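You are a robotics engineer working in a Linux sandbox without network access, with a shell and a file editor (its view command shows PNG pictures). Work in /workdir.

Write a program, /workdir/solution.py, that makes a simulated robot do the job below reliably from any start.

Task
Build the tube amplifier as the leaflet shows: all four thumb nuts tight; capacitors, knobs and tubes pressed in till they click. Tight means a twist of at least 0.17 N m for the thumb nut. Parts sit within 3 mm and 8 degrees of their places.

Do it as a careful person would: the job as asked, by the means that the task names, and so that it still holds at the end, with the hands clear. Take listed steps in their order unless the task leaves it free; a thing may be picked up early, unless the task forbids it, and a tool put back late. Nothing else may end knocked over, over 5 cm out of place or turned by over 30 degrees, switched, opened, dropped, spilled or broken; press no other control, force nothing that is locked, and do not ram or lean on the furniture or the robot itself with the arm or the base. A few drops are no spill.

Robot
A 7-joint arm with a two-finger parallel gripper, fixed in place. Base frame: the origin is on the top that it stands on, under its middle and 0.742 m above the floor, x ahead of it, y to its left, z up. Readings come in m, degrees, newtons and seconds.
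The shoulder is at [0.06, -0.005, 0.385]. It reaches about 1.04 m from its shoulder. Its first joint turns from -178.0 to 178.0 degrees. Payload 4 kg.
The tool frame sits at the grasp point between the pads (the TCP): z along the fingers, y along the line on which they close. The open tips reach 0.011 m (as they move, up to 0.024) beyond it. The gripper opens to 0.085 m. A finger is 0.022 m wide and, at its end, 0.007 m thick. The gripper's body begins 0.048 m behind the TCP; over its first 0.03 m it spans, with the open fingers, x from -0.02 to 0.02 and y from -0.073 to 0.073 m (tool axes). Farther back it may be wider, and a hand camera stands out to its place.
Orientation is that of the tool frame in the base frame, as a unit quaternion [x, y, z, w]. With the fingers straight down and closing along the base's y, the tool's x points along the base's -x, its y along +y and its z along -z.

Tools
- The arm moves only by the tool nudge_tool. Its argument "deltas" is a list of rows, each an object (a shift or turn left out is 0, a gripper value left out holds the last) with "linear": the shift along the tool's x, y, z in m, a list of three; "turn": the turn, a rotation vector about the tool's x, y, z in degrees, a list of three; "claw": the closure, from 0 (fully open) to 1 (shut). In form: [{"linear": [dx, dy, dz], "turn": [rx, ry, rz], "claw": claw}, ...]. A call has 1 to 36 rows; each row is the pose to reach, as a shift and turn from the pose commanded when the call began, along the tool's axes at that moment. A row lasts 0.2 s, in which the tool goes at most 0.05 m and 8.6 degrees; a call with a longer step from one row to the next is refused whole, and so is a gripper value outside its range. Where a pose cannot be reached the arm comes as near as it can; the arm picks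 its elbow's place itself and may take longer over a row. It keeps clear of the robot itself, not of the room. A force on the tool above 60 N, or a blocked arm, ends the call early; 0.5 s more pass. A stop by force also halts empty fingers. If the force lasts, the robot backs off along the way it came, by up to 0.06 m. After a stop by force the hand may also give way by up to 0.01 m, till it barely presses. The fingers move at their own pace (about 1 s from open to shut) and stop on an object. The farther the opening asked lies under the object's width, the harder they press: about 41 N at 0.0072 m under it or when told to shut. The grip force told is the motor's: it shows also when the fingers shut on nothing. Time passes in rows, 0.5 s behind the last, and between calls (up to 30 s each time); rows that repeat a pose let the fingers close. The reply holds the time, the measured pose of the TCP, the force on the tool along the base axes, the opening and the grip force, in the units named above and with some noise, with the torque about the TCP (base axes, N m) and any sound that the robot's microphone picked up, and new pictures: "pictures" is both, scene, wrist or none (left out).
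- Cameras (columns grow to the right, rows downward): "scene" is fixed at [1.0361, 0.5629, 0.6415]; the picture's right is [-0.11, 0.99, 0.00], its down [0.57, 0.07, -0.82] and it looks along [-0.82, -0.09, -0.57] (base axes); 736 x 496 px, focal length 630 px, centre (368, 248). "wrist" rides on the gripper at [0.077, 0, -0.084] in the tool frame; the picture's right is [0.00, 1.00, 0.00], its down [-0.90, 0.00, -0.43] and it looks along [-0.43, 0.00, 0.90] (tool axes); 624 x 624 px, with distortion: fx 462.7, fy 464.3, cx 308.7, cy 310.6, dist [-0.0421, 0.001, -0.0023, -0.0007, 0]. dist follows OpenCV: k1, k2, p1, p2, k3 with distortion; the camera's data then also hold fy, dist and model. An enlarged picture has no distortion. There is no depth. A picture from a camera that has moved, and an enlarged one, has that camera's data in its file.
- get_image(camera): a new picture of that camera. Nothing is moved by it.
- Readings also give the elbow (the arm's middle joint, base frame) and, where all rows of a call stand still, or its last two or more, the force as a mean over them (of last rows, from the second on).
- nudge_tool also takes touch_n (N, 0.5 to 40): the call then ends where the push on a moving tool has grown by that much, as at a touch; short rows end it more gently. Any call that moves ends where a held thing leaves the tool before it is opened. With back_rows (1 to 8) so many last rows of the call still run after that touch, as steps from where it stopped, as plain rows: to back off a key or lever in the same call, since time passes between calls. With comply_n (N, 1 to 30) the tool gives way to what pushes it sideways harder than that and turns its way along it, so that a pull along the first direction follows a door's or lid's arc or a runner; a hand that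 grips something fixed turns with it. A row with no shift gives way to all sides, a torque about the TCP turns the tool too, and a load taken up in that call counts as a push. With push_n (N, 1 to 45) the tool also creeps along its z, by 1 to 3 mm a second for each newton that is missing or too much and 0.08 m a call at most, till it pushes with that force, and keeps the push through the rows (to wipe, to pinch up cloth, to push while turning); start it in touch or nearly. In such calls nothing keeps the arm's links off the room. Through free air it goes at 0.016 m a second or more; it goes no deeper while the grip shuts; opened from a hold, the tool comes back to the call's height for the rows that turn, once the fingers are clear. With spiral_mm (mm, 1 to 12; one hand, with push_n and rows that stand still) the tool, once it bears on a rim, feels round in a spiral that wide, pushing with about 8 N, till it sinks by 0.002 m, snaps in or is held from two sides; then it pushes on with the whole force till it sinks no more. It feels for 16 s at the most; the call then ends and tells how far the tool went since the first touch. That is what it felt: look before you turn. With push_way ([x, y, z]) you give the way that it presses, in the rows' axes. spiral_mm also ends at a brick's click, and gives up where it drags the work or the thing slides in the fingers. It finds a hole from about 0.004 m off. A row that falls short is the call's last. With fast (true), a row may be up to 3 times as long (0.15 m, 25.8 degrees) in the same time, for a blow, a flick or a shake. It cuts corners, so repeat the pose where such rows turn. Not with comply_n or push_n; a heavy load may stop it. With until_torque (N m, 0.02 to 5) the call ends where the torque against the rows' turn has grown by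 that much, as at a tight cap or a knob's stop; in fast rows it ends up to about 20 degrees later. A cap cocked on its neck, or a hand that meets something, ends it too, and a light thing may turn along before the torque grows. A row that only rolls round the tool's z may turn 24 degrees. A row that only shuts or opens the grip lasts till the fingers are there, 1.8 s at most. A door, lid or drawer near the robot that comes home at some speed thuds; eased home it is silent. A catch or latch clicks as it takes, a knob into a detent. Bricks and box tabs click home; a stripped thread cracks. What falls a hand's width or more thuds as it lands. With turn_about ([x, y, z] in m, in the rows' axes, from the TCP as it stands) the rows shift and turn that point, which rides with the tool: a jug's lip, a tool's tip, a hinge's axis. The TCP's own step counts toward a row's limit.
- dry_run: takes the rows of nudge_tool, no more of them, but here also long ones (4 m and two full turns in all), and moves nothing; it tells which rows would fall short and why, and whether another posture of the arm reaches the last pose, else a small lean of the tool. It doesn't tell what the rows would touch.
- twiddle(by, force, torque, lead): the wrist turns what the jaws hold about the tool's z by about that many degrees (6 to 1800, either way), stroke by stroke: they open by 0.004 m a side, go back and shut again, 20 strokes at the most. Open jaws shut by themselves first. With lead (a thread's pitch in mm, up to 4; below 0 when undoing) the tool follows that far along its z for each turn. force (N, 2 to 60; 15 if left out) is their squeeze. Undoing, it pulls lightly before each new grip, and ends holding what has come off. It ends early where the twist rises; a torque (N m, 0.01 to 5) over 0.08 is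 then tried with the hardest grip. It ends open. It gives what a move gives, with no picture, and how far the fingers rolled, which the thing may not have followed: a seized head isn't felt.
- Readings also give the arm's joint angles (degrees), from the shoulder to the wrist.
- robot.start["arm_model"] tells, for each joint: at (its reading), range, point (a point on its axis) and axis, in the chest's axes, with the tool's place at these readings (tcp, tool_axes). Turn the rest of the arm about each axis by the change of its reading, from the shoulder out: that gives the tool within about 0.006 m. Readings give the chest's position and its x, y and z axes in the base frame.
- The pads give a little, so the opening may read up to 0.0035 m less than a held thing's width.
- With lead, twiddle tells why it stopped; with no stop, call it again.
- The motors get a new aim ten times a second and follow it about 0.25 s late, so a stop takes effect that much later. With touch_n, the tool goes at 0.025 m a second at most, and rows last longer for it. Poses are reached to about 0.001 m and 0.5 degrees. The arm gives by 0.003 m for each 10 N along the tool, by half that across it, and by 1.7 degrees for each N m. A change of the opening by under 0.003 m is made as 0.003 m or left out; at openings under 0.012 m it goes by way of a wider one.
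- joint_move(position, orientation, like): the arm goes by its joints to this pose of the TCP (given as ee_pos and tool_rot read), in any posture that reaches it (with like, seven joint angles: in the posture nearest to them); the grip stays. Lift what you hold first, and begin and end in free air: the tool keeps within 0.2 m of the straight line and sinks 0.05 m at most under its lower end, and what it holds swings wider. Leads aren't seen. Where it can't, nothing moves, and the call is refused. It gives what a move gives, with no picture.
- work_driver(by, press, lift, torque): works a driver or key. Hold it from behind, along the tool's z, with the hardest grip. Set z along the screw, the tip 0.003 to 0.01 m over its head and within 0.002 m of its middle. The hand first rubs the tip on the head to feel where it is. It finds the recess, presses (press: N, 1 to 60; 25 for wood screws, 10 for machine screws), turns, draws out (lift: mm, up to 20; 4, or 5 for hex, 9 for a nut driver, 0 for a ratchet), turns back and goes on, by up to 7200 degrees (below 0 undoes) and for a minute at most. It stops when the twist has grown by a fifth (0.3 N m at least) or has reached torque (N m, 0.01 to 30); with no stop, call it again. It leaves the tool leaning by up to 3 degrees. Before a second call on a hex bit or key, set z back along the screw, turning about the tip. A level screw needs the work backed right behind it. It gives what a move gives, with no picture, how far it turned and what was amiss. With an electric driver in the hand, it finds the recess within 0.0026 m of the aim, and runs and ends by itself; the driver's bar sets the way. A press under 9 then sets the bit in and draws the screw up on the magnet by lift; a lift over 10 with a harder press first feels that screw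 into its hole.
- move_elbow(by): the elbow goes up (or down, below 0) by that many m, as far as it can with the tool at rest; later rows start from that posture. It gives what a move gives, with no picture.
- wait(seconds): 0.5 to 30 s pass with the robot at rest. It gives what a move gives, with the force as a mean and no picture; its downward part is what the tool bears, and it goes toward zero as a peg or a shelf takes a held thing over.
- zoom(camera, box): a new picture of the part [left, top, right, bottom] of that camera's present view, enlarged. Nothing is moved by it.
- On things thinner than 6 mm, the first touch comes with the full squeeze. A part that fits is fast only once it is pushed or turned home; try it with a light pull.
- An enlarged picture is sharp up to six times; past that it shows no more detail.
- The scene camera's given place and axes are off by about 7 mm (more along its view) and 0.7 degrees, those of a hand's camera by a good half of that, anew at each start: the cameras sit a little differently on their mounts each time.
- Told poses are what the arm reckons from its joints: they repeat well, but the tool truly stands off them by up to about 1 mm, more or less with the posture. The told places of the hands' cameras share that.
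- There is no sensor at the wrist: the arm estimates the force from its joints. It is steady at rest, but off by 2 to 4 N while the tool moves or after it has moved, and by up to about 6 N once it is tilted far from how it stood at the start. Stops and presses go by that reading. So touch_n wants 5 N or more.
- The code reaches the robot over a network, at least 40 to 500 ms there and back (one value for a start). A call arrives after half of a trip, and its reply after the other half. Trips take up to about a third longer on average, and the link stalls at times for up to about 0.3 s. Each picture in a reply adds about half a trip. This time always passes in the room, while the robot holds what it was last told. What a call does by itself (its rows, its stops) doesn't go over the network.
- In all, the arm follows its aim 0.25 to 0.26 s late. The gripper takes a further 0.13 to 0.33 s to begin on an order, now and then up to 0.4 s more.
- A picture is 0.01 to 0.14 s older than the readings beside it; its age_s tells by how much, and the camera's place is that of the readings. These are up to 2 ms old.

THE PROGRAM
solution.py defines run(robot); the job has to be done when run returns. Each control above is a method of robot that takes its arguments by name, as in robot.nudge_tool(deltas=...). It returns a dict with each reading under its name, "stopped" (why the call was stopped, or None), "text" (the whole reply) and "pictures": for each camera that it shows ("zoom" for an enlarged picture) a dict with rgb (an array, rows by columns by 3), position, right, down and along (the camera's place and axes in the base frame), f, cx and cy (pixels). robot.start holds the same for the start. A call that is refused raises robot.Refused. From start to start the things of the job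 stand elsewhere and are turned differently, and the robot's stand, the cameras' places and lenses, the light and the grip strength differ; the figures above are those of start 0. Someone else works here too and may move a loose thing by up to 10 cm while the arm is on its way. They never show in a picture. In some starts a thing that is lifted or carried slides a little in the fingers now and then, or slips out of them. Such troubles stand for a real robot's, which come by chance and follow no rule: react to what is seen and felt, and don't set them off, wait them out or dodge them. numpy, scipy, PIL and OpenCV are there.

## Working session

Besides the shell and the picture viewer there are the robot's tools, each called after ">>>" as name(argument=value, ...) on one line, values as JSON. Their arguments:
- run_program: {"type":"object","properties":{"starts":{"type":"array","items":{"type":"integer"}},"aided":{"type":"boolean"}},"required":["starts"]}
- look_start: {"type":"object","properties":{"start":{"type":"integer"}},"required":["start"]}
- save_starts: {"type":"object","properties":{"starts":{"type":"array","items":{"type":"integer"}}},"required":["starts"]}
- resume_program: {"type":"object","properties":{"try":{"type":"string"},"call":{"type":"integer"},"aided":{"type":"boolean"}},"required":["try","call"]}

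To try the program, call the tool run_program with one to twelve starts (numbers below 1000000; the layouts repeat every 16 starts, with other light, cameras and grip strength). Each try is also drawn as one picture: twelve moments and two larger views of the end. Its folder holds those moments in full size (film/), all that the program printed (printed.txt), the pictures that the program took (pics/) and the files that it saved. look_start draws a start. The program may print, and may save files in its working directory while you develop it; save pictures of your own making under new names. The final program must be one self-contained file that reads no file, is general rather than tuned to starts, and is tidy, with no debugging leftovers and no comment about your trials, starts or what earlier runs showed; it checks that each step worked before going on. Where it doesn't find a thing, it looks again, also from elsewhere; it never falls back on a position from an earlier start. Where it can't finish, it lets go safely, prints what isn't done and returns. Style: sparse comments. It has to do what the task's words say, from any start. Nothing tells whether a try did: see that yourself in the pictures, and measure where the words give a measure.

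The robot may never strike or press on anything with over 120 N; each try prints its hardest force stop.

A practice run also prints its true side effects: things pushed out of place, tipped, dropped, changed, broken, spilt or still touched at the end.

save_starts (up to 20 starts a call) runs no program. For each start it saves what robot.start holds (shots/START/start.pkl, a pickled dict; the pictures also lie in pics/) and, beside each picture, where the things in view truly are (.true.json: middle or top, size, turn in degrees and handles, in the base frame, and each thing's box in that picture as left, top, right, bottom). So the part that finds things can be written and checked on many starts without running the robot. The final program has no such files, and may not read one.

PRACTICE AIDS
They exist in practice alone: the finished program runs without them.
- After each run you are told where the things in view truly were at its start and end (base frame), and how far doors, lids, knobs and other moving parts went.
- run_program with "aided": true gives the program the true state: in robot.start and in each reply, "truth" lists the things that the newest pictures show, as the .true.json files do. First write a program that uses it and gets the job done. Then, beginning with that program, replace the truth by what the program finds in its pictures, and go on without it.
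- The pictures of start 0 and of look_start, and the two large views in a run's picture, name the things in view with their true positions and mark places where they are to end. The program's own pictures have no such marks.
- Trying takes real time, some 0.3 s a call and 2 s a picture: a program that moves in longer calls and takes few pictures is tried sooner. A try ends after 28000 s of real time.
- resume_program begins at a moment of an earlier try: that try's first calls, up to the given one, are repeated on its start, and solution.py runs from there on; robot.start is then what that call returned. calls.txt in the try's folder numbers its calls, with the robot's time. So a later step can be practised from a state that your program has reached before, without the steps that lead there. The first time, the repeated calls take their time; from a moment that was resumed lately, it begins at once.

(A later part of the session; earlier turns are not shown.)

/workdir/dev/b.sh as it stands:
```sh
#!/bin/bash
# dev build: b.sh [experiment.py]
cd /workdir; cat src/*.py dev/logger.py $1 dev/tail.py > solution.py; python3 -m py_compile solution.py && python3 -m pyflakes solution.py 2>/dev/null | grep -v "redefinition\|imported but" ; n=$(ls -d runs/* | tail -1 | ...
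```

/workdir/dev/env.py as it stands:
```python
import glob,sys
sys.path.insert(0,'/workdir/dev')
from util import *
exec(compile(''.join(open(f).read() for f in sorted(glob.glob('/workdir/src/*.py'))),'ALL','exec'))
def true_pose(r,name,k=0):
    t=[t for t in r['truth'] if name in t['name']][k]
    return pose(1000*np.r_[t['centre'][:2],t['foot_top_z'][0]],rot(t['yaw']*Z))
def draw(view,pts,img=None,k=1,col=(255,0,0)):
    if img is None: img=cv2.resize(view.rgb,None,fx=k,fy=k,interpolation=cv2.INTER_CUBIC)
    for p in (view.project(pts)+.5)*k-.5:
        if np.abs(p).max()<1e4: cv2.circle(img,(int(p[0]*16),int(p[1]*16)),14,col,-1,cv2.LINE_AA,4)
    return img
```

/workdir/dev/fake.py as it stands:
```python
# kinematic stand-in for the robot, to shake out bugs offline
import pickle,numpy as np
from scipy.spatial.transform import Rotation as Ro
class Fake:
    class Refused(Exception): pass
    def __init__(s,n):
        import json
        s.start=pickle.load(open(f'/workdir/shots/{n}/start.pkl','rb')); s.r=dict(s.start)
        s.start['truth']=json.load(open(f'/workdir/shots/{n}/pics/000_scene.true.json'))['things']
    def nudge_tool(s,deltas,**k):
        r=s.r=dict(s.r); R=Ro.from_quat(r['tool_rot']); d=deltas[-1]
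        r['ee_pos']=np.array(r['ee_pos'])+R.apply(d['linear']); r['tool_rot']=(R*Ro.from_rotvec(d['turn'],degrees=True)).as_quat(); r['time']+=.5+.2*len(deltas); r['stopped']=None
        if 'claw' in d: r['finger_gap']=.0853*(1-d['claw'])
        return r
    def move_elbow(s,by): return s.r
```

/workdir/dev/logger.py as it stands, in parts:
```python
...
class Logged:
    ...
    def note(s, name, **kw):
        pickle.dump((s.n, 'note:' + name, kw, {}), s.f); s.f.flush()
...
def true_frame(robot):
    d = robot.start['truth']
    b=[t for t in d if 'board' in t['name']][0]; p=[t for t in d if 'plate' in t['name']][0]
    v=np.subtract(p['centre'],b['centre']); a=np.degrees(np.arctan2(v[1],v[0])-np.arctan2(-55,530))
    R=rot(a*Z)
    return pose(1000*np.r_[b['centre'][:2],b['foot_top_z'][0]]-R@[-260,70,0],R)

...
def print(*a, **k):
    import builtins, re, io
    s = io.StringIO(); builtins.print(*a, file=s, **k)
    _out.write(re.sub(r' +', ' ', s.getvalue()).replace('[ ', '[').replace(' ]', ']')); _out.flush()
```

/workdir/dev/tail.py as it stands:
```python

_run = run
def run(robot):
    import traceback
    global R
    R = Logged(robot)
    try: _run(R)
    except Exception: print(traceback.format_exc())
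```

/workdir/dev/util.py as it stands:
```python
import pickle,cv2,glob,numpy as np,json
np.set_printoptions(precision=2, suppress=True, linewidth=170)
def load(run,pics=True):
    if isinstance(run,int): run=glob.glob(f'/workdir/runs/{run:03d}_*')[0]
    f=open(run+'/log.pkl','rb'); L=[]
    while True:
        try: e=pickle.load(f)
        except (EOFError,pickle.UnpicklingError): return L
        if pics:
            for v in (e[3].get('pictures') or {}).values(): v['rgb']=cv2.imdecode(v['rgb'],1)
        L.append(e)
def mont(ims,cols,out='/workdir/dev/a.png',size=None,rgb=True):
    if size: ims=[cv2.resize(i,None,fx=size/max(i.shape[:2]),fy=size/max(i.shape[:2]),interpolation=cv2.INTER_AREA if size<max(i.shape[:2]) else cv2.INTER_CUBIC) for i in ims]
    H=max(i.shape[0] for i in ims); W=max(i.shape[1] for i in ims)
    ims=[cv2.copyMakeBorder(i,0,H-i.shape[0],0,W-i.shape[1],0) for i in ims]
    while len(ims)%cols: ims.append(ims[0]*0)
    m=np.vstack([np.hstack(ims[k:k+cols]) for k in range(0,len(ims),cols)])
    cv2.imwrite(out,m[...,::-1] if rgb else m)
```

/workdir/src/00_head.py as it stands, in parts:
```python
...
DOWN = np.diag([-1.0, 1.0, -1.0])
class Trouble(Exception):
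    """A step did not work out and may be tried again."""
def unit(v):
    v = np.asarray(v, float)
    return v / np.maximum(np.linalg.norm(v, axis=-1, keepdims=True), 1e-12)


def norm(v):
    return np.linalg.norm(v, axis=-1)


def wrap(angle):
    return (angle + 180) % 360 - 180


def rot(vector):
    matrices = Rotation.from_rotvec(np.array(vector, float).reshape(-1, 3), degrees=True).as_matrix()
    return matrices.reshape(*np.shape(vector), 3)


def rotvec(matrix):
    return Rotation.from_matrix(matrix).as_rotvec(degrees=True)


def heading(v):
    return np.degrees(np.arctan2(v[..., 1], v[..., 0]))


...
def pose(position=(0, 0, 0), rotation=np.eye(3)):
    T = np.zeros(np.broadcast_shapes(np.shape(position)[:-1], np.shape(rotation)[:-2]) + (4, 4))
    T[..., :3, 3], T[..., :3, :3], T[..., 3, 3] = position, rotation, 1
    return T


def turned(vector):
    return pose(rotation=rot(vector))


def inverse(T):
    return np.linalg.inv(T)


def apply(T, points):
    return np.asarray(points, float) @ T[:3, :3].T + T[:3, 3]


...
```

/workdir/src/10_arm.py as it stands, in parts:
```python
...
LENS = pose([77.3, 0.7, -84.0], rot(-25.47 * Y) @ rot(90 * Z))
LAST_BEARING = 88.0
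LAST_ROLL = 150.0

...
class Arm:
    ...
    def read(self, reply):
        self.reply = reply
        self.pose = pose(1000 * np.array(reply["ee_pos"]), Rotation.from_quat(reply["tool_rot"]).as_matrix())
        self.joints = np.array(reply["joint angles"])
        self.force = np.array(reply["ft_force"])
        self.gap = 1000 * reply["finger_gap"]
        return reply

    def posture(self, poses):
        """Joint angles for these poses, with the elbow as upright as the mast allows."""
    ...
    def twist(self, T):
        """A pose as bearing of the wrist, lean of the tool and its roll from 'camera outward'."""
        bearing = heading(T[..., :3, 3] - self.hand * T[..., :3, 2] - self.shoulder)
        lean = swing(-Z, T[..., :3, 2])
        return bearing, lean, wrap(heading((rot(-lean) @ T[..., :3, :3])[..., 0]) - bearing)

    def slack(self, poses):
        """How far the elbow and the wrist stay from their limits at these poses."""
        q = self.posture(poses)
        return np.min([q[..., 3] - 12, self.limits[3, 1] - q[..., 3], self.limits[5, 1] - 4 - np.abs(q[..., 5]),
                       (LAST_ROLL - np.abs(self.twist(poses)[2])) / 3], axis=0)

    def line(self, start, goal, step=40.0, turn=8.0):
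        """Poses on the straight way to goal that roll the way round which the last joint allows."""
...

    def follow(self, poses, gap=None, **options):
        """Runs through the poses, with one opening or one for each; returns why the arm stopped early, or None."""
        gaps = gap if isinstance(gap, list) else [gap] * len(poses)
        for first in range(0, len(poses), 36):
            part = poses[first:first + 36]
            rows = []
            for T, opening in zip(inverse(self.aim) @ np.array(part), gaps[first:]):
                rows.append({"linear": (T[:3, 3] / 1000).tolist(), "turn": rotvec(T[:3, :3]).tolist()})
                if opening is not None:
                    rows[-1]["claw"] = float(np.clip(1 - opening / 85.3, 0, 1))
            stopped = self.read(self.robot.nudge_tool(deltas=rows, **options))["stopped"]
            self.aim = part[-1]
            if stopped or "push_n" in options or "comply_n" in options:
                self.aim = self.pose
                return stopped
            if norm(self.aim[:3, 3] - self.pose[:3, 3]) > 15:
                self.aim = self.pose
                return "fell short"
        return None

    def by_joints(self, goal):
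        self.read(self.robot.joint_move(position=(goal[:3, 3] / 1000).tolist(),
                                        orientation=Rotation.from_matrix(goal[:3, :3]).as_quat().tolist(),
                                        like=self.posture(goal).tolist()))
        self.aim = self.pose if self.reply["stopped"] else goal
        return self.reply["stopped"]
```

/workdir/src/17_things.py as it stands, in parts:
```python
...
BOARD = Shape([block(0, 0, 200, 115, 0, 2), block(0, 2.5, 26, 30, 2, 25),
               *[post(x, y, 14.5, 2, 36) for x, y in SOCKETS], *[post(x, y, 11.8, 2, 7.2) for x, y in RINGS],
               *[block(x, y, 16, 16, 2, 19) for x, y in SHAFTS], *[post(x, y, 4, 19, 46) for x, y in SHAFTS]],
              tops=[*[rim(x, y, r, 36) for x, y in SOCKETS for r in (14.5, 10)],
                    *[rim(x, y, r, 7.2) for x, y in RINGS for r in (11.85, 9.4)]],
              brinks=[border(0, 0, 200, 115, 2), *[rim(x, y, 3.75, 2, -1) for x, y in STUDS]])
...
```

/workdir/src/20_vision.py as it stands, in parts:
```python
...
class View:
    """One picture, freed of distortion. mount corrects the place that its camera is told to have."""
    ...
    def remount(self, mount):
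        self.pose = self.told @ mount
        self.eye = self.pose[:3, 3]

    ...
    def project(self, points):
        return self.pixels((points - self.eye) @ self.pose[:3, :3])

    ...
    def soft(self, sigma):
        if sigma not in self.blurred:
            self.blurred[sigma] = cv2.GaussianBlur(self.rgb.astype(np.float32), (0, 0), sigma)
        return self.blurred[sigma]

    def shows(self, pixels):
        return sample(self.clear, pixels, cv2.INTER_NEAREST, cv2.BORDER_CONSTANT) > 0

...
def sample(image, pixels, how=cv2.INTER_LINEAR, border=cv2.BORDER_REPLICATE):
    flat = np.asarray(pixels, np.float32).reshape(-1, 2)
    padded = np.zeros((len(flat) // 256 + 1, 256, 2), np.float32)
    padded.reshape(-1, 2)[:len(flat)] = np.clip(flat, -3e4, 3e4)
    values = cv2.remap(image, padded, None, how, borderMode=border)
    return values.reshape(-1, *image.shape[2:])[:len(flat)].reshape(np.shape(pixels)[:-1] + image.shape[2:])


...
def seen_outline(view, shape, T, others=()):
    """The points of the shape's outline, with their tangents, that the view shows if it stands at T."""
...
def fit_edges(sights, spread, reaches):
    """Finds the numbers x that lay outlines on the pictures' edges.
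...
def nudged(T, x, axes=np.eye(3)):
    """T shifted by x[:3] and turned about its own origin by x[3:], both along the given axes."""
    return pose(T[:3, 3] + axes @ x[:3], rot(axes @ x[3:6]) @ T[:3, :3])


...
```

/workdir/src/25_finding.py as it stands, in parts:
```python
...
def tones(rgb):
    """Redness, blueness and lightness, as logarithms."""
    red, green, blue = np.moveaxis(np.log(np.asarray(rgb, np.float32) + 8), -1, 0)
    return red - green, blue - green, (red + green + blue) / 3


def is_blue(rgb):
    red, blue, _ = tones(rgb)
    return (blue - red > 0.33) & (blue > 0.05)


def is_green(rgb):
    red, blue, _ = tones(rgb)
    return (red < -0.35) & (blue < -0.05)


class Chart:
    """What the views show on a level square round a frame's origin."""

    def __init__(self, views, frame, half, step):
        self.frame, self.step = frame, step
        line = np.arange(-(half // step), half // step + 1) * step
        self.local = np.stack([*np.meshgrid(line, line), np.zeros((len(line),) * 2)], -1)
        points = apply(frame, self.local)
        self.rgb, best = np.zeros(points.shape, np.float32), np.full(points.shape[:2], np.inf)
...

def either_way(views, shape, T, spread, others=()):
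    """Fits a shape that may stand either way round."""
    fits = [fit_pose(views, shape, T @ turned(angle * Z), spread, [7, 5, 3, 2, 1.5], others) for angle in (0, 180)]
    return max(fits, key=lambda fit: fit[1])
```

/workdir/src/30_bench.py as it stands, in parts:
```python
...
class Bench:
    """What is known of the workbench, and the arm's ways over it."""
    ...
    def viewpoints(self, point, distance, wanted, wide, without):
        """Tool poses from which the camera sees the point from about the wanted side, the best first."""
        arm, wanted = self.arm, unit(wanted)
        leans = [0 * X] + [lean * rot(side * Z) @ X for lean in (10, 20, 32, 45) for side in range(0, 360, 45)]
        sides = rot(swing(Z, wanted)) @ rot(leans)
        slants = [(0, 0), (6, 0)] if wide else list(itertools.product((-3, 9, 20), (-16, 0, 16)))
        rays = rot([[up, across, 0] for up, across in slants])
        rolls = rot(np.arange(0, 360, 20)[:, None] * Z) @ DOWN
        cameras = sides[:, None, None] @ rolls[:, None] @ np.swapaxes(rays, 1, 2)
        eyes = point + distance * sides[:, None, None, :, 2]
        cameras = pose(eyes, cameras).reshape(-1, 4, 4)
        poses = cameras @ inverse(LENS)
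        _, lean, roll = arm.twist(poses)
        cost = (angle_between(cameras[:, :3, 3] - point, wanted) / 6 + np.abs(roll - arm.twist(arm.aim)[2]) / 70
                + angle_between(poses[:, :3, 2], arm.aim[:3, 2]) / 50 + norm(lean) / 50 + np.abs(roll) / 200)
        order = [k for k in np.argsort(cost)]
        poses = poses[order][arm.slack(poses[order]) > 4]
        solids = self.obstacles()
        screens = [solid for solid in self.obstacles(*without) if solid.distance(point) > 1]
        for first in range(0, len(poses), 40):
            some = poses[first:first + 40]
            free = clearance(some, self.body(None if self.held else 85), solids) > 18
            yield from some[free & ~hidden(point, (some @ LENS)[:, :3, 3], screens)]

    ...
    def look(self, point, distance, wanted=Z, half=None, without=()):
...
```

View /workdir/dev/a.png

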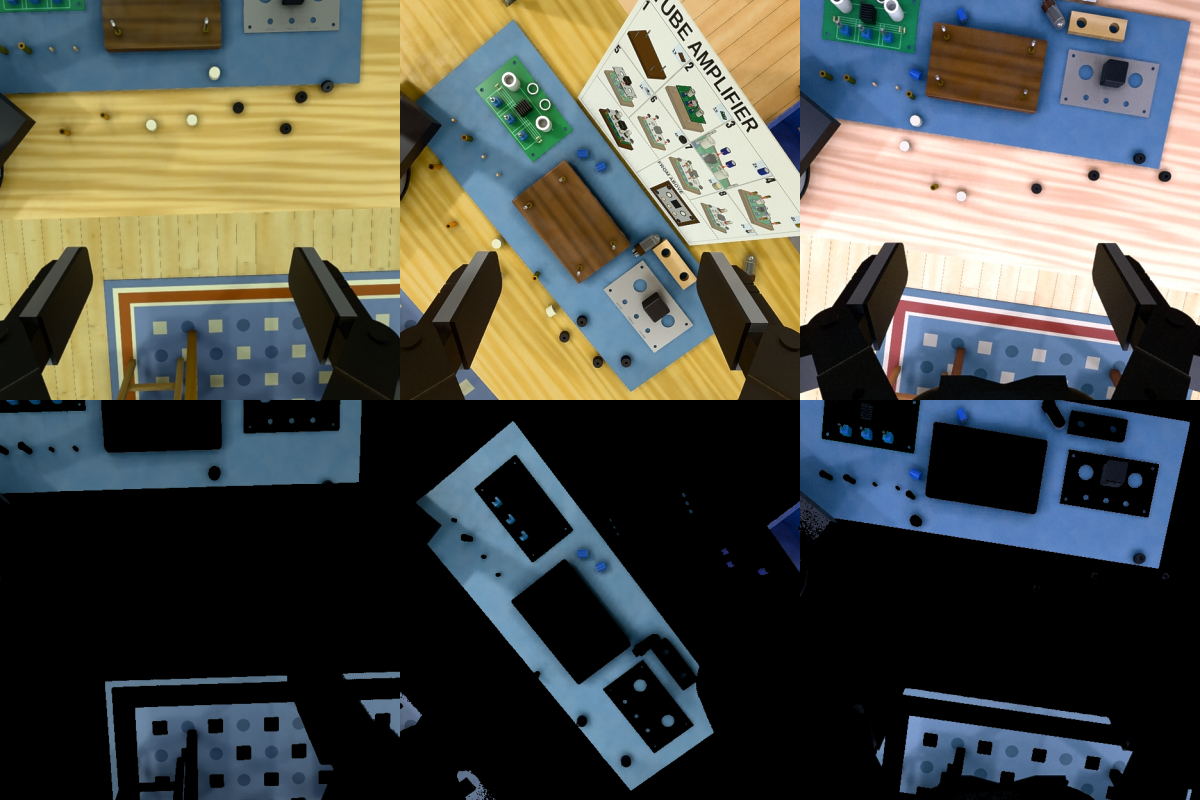

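```bash
cd /workdir; python3 - <<'E'
s=open('src/25_finding.py').read()
a=s.index('class Chart'); b=s.index('def either_way')
s=s[:a]+'''def patches(mask):
    """The mask's larger patches, each filled out to its convex hull."""
    solid = cv2.morphologyEx(mask.astype(np.uint8), cv2.MORPH_OPEN, np.ones((3, 3)))
    filled = np.zeros(mask.shape, np.float32)
    for contour in cv2.findContours(solid, cv2.RETR_EXTERNAL, cv2.CHAIN_APPROX_SIMPLE)[0]:
        if cv2.contourArea(contour) > 400:
            cv2.fillConvexPoly(filled, cv2.convexHull(contour), 1)
    return filled


def grid(half_x, half_y, step):
    x, y = np.meshgrid(*(np.arange(-(half // step), half // step + 1) * step for half in (half_x, half_y)))
    return np.stack([x, y, 0 * x], -1)


def find_rectangle(views, test, size, frame, half):
    """The level rectangle near the frame that the colour test fills best: its pose and the share filled."""
    step = size[1] / 45
    points = apply(frame, grid(half, half, step))
    seen = np.array([view.shows(view.project(points)) for view in views])
    votes = np.array([sample(patches(test(view) & (view.clear > 0)), view.project(points)) for view in views])
    mask = (votes * seen).sum(0) > 0.55 * seen.sum(0)
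    layers = np.dstack([mask, ~mask & seen.any(0)]).astype(np.float32)
    middle = len(mask) // 2
    inner = np.round(np.array(size) / step / 2 - 0.5).astype(int) * 2 + 1
    found = []
    for angle in range(-90, 90, 2):
        level = cv2.warpAffine(layers, cv2.getRotationMatrix2D((middle, middle), angle, 1), mask.shape)
        inside, whole = (cv2.boxFilter(level, -1, tuple(box.tolist()), normalize=False, borderType=cv2.BORDER_CONSTANT)
                         for box in (inner, inner + 10))
        score = inside @ [1, -1] + (whole - inside) @ [-1, 0.3]
        row, column = np.unravel_index(score.argmax(), score.shape)
        found.append((score.max(), angle, column - middle, row - middle, inside[row, column, 0] / inner.prod()))
    _, angle, x, y, share = max(found)
    return frame @ turned(angle * Z) @ pose([x * step, y * step, 0]), share


'''+s[b:]
s=s.replace('''def is_blue(rgb):
    red, blue, _ = tones(rgb)''','''def is_blue(view):
    red, blue, _ = tones(view.soft(1.5))''').replace('''def is_green(rgb):
    red, blue, _ = tones(rgb)''','''def is_green(view):
    red, blue, _ = tones(view.soft(1.5))''')
open('src/25_finding.py','w').write(s)
E
cat > src/35_survey.py <<'E'
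# ---------------------------------------------------------------- surveying

def find_mat(bench):
    views = [View(bench.robot.start["pictures"]["scene"], np.eye(4))]
    for bearing in (45, 20, 65, 0):
        spot = bench.arm.shoulder * [1, 1, 0] + rot(bearing * Z) @ X * 520
        for _ in range(3):
            views.append(bench.look(spot, 640))
            T, share = find_rectangle(views, is_blue, (840, 320), pose([300, 300, 4]), 900)
            print('mat', T[:3, 3], heading(T[:3, 0]), share)  #D
            if share < 0.4:
                break
            if norm(T[:3, 3] - spot) < 50 and share > 0.75:
                return T if T[:3, 1] @ (T[:3, 3] - bench.arm.shoulder) > 0 else T @ turned(180 * Z)
            spot = T[:3, 3]
    raise Trouble("the mat is not to be seen")


def calibrate(bench):
    """Finds how the hand's camera truly sits, from views of the board; returns the board's pose."""
    for spot in ((-230, 40), (0, 0), (250, 0), (-100, -220), (200, -220)):
        T, share = find_rectangle([bench.look(apply(bench.mat, [*spot, 0]), 420)], is_green, (200, 115), bench.mat, 600)
        if share > 0.7:
            break
    views, seen = [], []
    for lean, side, distance in ((0, 0, 260), (28, -110, 300), (25, -10, 270), (20, 60, 300), (25, 180, 260)):
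        view = bench.look(T[:3, 3], distance, bench.mat[:3, :3] @ rot(side * Z) @ rot(lean * Y) @ Z)
        T, _ = find_rectangle([view], is_green, (200, 115), T, 240)
        T, share = either_way([view], BOARD, T, [9, 9, 15, 0, 0, 3])
        print('board', T[:3, 3], share)  #D
        if share < 0.8:
            raise Trouble("the board is not to be seen")
        views.append(view)
        seen.append(T[:3, 3])
    slopes = np.concatenate([np.c_[np.eye(3), -view.told[:3, :3]] for view in views])
    x = np.linalg.lstsq(slopes, np.concatenate(seen), rcond=None)[0]
    T, mount = pose(x[:3], T[:3, :3]), pose(x[3:])
    for reaches in ([5, 4, 3], [2, 1.5, 1, 1]):
        for view in views:
            view.remount(mount)
        sights = [(view, *seen_outline(view, BOARD, T),
                   lambda x, told=view.told: inverse(told @ nudged(mount, x[6:])) @ nudged(T, x)) for view in views]
        x, share = fit_edges(sights, [5, 5, 5, 0.01, 0.01, 3, 5, 5, 5, 0.6, 0.6, 0.6], reaches)
        T, mount = nudged(T, x), nudged(mount, x[6:])
    print('mount', mount[:3, 3], rotvec(mount[:3, :3]), share, T[:3, 3])  #D
    if share < 0.7:
        raise Trouble("the views of the board do not agree")
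    bench.mount = mount
    return T


SURVEY = [(-270, 40), (-200, -200), (30, -250), (300, -250), (380, -30), (340, 200), (90, 110), (-90, 110), (60, -80)]


E
cat > dev/t.py <<'E'
from env import *
import pickle,json,time
exec(open('dev/logger.py').read().split('_out =')[0])
from fake import Fake
for n in list(range(20))+[22,30,31,32]:
    r=Fake(n); M=true_frame(r); t=time.time()
    T,s=find_rectangle([View(r.start['pictures']['scene'],np.eye(4))],is_blue,(840,320),pose([300,300,4]),900)
    D=inverse(M)@T; print(n,D[:2,3].round(),heading(D[:3,0]).round(),round(s,2),end=' | ')
print(time.time()-t)
E
python3 dev/t.py
cat > dev/e7.py <<'E'
def run(robot):
    b=Bench(robot); M=true_frame(robot)
    b.mat=find_mat(b); print((inverse(M)@b.mat)[:3,3],heading((inverse(M)@b.mat)[:3,0]))
    T=calibrate(b); b.mat[2,3]=T[2,3]
    robot.note('calib',mount=b.mount,mat=b.mat,board=T,M=M)
    for s in SURVEY:
        b.look(apply(b.mat,[*s,0]),400); robot.note('survey')
    todo=[t for t in robot.start['truth'] if t['size'][0]<.05]
    a=b.arm
    while todo:
        t=min(todo,key=lambda t:norm(1000*np.array(t['centre'])-a.pose[:3,3])); todo.remove(t)
        c=1000*np.array(t['centre']); out=unit((c-a.shoulder)*[1,1,0]); side=np.cross(Z,out)
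        s0=np.sign(((a.pose@LENS)[:3,3]-c)@side)
        if not t['tilt'] and t['name'] in ('brass spacer','thumb nut') and len(todo)%2: continue
        for d in [s0*side]+[-out]*(t['tilt']>50)+[-s0*side]:
            try: b.look(c,250,Z+.5*d,60 if 'tube' in t['name'] else 42); robot.note('close',t=t)
            except Trouble as e: print(e)
E
dev/b.sh dev/e7.py
```

```text
0 [-12.  12.] -0.0 0.98 | 1 [-12.  -2.] -0.0 0.96 | 2 [-13.  21.] -1.0 0.99 | 3 [ 6. 20.] -0.0 0.93 | 4 [ 16. -16.] 1.0 0.95 | 5 [-8. 29.] 0.0 0.97 | 6 [-44.  29.] -1.0 0.99 | 7 [ 4. 24.] -0.0 0.96 | 8 [-3.  9.] 0.0 0.94 | 9 [ 8. 22.] -2.0 0.97 | 10 [18. 27.] 0.0 0.61 | 11 [-22.  -8.] 0.0 1.0 | 12 [-6. 35.] -1.0 0.99 | 13 [8. 1.] -1.0 0.91 | 14 [-11.  37.] -0.0 0.99 | 15 [-13.   1.] 1.0 0.98 | 16 [-4. 12.] -0.0 1.0 | 17 [ 3. -2.] -0.0 0.94 | 18 [-13.  42.] -1.0 0.99 | 19 [-37.  27.] -0.0 0.99 | 22 [ 5. -8.] 1.0 0.91 | 30 [17. 22.] -0.0 0.97 | 31 [ 8. 23.] 1.0 0.97 | 32 [-14.  -7.] 2.0 1.0 | 0.0918886661529541
```

>>> run_program(starts=[23], aided=true)

```text
start 23: the program ran to its end; ended at 117 s after 91 calls; force stops 0; side effects: none; picture: runs/012_start23/film.png
truly, at the start (base frame, m): amplifier plinth middle [0.447, 0.222, 0.041], turned -12.0 degrees; circuit board middle [0.206, 0.344, 0.027], turned -12.0 degrees; cover plate middle [0.714, 0.182, 0.023], turned -12.0 degrees; brass spacer middle [0.134, 0.119, 0.009], turned -154.0 degrees; brass spacer middle [0.154, 0.217, 0.018], turned -12.0 degrees; brass spacer middle [0.463, 0.074, 0.018], turned -1.0 degrees; capacitor middle [0.415, 0.359, 0.013], turned 158.0 degrees; capacitor middle [0.366, 0.354, 0.013], turned 133.0 degrees; thumb nut middle [0.616, 0.055, 0.01], turned -178.0 degrees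; thumb nut middle [0.612, -0.006, 0.001], turned -16.0 degrees; thumb nut middle [0.761, 0.046, 0.01], turned 80.0 degrees; thumb nut middle [0.715, -0.004, 0.001], turned 61.0 degrees; amplifier tube middle [0.607, 0.292, 0.017], turned 153.0 degrees; amplifier tube middle [0.828, 0.402, 0.008], turned 32.0 degrees; control knob middle [0.398, 0.007, 0.004], turned 8.0 degrees; control knob middle [0.347, 0.071, 0.004], turned -135.0 degrees
truly, at the end (base frame, m): amplifier plinth middle [0.447, 0.222, 0.041], turned -12.0 degrees; circuit board middle [0.206, 0.344, 0.027], turned -12.0 degrees; cover plate middle [0.714, 0.182, 0.023], turned -12.0 degrees; brass spacer middle [0.134, 0.119, 0.009], turned -154.0 degrees; brass spacer middle [0.154, 0.217, 0.018], turned -12.0 degrees; brass spacer middle [0.242, 0.038, 0.009], turned 125.0 degrees; brass spacer middle [0.463, 0.074, 0.018], turned -1.0 degrees; capacitor middle [0.415, 0.359, 0.013], turned 158.0 degrees; capacitor middle [0.366, 0.354, 0.013], turned 133.0 degrees; thumb nut middle [0.616, 0.055, 0.01], turned -178.0 degrees; thumb nut middle [0.612, -0.006, 0.001], turned -16.0 degrees; thumb nut middle [0.761, 0.046, 0.01], turned 80.0 degrees; thumb nut middle [0.715, -0.004, 0.001], turned 61.0 degrees; amplifier tube middle [0.607, 0.292, 0.017], turned 153.0 degrees; amplifier tube middle [0.828, 0.402, 0.008], turned 32.0 degrees; control knob middle [0.398, 0.007, 0.004], turned 8.0 degrees
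```

```bash
cd /workdir; cat runs/012_start*/out.txt | grep -v "travel.*None"
```

```text
mat [440.16 241.13 4.] -12.0 0.966789033321662
mat [438.68 234.17 4.] -12.0 0.975133673260971
[-9.82 9.91 0.] -0.23722249222494532
board [208.76 345.15 11.48] 0.9926605504587156
board [208.42 341.91 10.94] 0.9922928709055877
travel 4 fell short [37. 46. -42. 106. 40. 54. -120.] [61. 32. -0. 114. 1. 37. -91.] 18
time: 17.6
ee_pos: [0.2467, 0.3517, 0.1593]
tool_rot: [0.982, -0.176, 0.007, 0.07]
ft_force: [-0.1, 1.1, 0.4]
ft_torque: [-0.27, -0.19, -0.07]
finger_gap: 0.0853
finger_force: 0.0
joint angles: [36.9, 45.6, -42.4, 105.9, 39.5, 53.5, -120.5]
elbow: [0.3021, 0.1729, 0.682]
joints allow a turn about the tool's z of: [140.0, -330.0]
chest position: [0.0, 0.0, 0.3849]
chest axes: [[1.0, 0.0, 0.0], [0.0, 1.0, 0.0], [0.0, 0.0, 1.0]]
look the arm stopped on its way (fell short)
elbow [48. 25. -4. 131. -29. 18. -16.] 23 [-1.11 -0.43 -0.75]
board [211.19 343.9 9.55] 0.985239852398524
board [209.43 347.42 9.85] 1.0
board [204.44 346.45 10.72] 0.9852125693160814
mount [1.13 1.47 7.08] [-0.05 -0.05 -0.06] 0.9849510910458992 [206.45 343.6 4.22]
elbow [50. 6. -45. 128. 34. 43. -89.] 32 [-1.48 0.1 -0.66]
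elbow [38. -4. -36. 136. 16. 59. -134.] 36 [-2.05 -0.16 -1.26]
elbow [18. 24. -30. 140. 6. 32. -37.] 68 [-0.66 -0.64 -1.]
elbow [67. 25. -29. 138. 30. 41. 2.] 73 [-0.68 0.41 -1.03]
elbow [3. 44. -20. 112. -24. 25. 95.] 82 [-1.64 -0.6 0.8]
elbow [11. 38. -16. 136. 64. -12. 2.] 90 [-0.17 -0.63 -0.04]
elbow [0. 42. -17. 117. -53. 11. 110.] 101 [-0.43 -0.66 0.53]
```

```bash
cd /workdir; cat > dev/t.py <<'E'
from env import *
L=load('runs/012_start23',False)
P=None
for e in L:
    r=e[3]
    if 'ee_pos' in r:
        T=pose(1000*np.array(r['ee_pos']),Rotation.from_quat(r['tool_rot']).as_matrix())
        if e[1]=='nudge_tool' and e[0]<40:
            d=e[2]['deltas'][-1]; G=P@pose(1000*np.array(d['linear']),rot(d['turn']))
            print(e[0],len(e[2]['deltas']),round(r['time']-t,1),(T-G)[:3,3].round(1),norm(rotvec(T[:3,:3]@G[:3,:3].T)).round(1),np.round(r['joint angles']),r["joints allow a turn about the tool's z of"],norm(d['turn']).round(),norm(d['linear']).round(2))
        P=T;t=r['time']
E
python3 dev/t.py
```

```text
1 19 4.6 [-0.2  0.4 -1.1] 0.3 [ 69.  28.  15.  50.  13. 101. -83.] [100.0, -270.0] 150.0 0.6
3 4 1.6 [ 0.1 -1.2  1. ] 0.1 [ 63.  12.  16.  72.  16.  92. -76.] [100.0, -260.0] 0.0 0.13
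5 8 3.2 [-0.3  0.5  0.5] 0.3 [ 82.   7.  -5. 121.  26.  50. -93.] [80.0, -270.0] 40.0 0.32
7 5 2.8 [ 0.7 -1.5 -0.3] 0.2 [  86.   31.   -4.  130.   55.   26. -131.] [60.0, -330.0] 0.0 0.16
9 6 2.7 [ 4.5  6.9 -8. ] 9.7 [  88.   26.  -10.  134.   60.   33. -176.] [0.0, -360.0] 43.0 0.05
11 4 2.7 [-0.   0.3 -0.6] 0.5 [  37.   46.  -42.  106.   40.   54. -120.] [140.0, -330.0] 28.0 0.11
12 5 1.6 [-1.4 -0.1  0. ] 0.1 [ 13.  38. -54. 130.  52.  25. -97.] [190.0, -300.0] 35.0 0.05
15 4 1.6 [-0.1  0.1  0.1] 0.7 [ 81.  31.  14. 108.  -2.  46. -36.] [170.0, -280.0] 30.0 0.07
17 6 4.1 [-0.7 -0.1  1. ] 0.6 [ 111.   42.   -6.  135.   79.   42. -139.] [30.0, -310.0] 42.0 0.13
19 5 2.6 [-0.1  1.   0.1] 0.3 [ 50.   6. -45. 129.  34.  43. -89.] [90.0, -320.0] 32.0 0.16
22 10 2.8 [-0.  -0.5 -0.3] 0.4 [  38.   -4.  -36.  136.   16.   59. -134.] [40.0, -310.0] 80.0 0.19
25 8 2.5 [ 0.7  0.7 -0.9] 0.6 [  13.   24.   -5.  102.   19.   68. -137.] [130.0, -360.0] 60.0 0.27
27 7 2.2 [-0.2  0.1  1.2] 0.3 [   5.   59.   -1.   34.   18.   96. -115.] [60.0, -300.0] 0.0 0.27
29 8 2.3 [0.5 0.6 0.7] 0.4 [ 19.  64.  -7.  23.  25.  87. -72.] [110.0, -250.0] 60.0 0.21
31 8 2.3 [ 1.  -0.   1.1] 0.2 [ 26.  64. -17.  22.  23.  76. -23.] [150.0, -200.0] 60.0 0.19
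33 7 2.5 [-0.2  0.5 -0.4] 0.3 [ 28.  28. -20.  96.  30.  44. -53.] [200.0, -260.0] 0.0 0.27
35 5 1.8 [-0.1 -0.7  1. ] 0.1 [ 36.  16. -27. 116.  30.  36. -53.] [140.0, -260.0] 20.0 0.17
37 6 2.0 [ 0.3 -0.6 -0.2] 0.2 [  6.  10. -19. 123.  16.  30. -26.] [160.0, -260.0] 20.0 0.23
39 4 1.6 [-0.2  0.9 -0.3] 0.4 [ 28.  30.  -4. 130.  47.  17. -48.] [250.0, -250.0] 23.0 0.16
```

```bash
cd /workdir; python3 - <<'E'
import sys; sys.path.insert(0,'dev')
from util import *
L=load('runs/012_start23',False)
e=[e for e in L if e[0]==9][0]; print(e[3]['text'][:200],'...',e[3]['text'][-300:]); print(e[3].keys(), e[3]['stopped'])
E
sed -n 8,11p runs/012_start23/calls.txt
```

```text
time: 14.9
ee_pos: [0.1494, 0.3178, 0.1893]
tool_rot: [0.958, -0.195, 0.19, -0.089]
ft_force: [-0.8, -1.6, 0.9]
ft_torque: [-0.03, -0.35, 0.11]
finger_gap: 0.0853
finger_force: 0.0
joint angles: [88.4 ... 818, 0.764]
out of reach, approached as far as the arm can: row 5 (row 5: the arm would meet the robot's body; short by 0.003 m and 3.0 degrees)
joints allow a turn about the tool's z of: [0.0, -360.0]
chest position: [0.0, 0.0, 0.3849]
chest axes: [[1.0, 0.0, 0.0], [0.0, 1.0, 0.0], [0.0, 0.0, 1.0]]
dict_keys(['stopped', 'text', 'time', 'ee_pos', 'tool_rot', 'ft_force', 'ft_torque', 'finger_gap', 'finger_force', 'joint angles', 'elbow', 'out of reach, approached as far as the arm can', "joints allow a turn about the tool's z of", 'chest position', 'chest axes', 'truth', 'pictures']) None
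8 12.3 s zoom
9 14.9 s nudge_tool
10 14.9 s zoom
11 17.6 s nudge_tool
```

```bash
cd /workdir; python3 - <<'E'
s=open('src/10_arm.py').read()
a=s.index('    def follow'); b=s.index('    def by_joints')
s=s[:a]+'''    def rows(self, poses, gaps=()):
        rows = [{"linear": (T[:3, 3] / 1000).tolist(), "turn": rotvec(T[:3, :3]).tolist()}
                for T in inverse(self.aim) @ np.array(poses)]
        for row, gap in zip(rows, gaps):
            if gap is not None:
                row["claw"] = float(np.clip(1 - gap / 85.3, 0, 1))
        return rows

    def follow(self, poses, gap=None, **options):
        """Runs through the poses, with one opening or one for each; returns why the arm stopped early, or None."""
        gaps = gap if isinstance(gap, list) else [gap] * len(poses)
        for first in range(0, len(poses), 36):
            part = poses[first:first + 36]
            reply = self.read(self.robot.nudge_tool(deltas=self.rows(part, gaps[first:]), **options))
            stopped = reply["stopped"] or ("out of reach" if "out of reach" in reply["text"] else None)
            self.aim = self.pose if stopped or "push_n" in options or "comply_n" in options else part[-1]
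            if stopped:
                return stopped
        return None

'''+s[b:]
s=s.replace('''        q = self.posture(poses)
        return np.min([q[..., 3] - 12, self.limits[3, 1] - q[..., 3], self.limits[5, 1] - 4 - np.abs(q[..., 5]),
                       (LAST_ROLL - np.abs(self.twist(poses)[2])) / 3], axis=0)
''','''        q, roll = self.posture(poses), self.twist(poses)[2]
        roll = np.maximum(np.abs(roll), np.abs(roll + wrap(q[..., 6] - roll)))
        return np.min([q[..., 3] - 12, self.limits[3, 1] - q[..., 3], self.limits[5, 1] - 4 - np.abs(q[..., 5]),
                       (LAST_ROLL - roll) / 3], axis=0)
''').replace("LAST_ROLL = 150.0","LAST_ROLL = 160.0")
open('src/10_arm.py','w').write(s)
s=open('src/30_bench.py').read()
s=s.replace("np.abs(roll) / 200","(roll / 80) ** 2")
open('src/30_bench.py','w').write(s)
E
cat >> dev/e7.py <<'E'
    for T in (pose([400,100,200],DOWN),pose([1100,100,200],DOWN),pose([150,100,20],rot(90*Z)@DOWN)):
        r=robot.dry_run(deltas=a.rows(a.line(a.aim,T,100,40))); print({k:v for k,v in r.items() if k!='truth'})
E
dev/b.sh dev/e7.py
```

```text
(no output)
```

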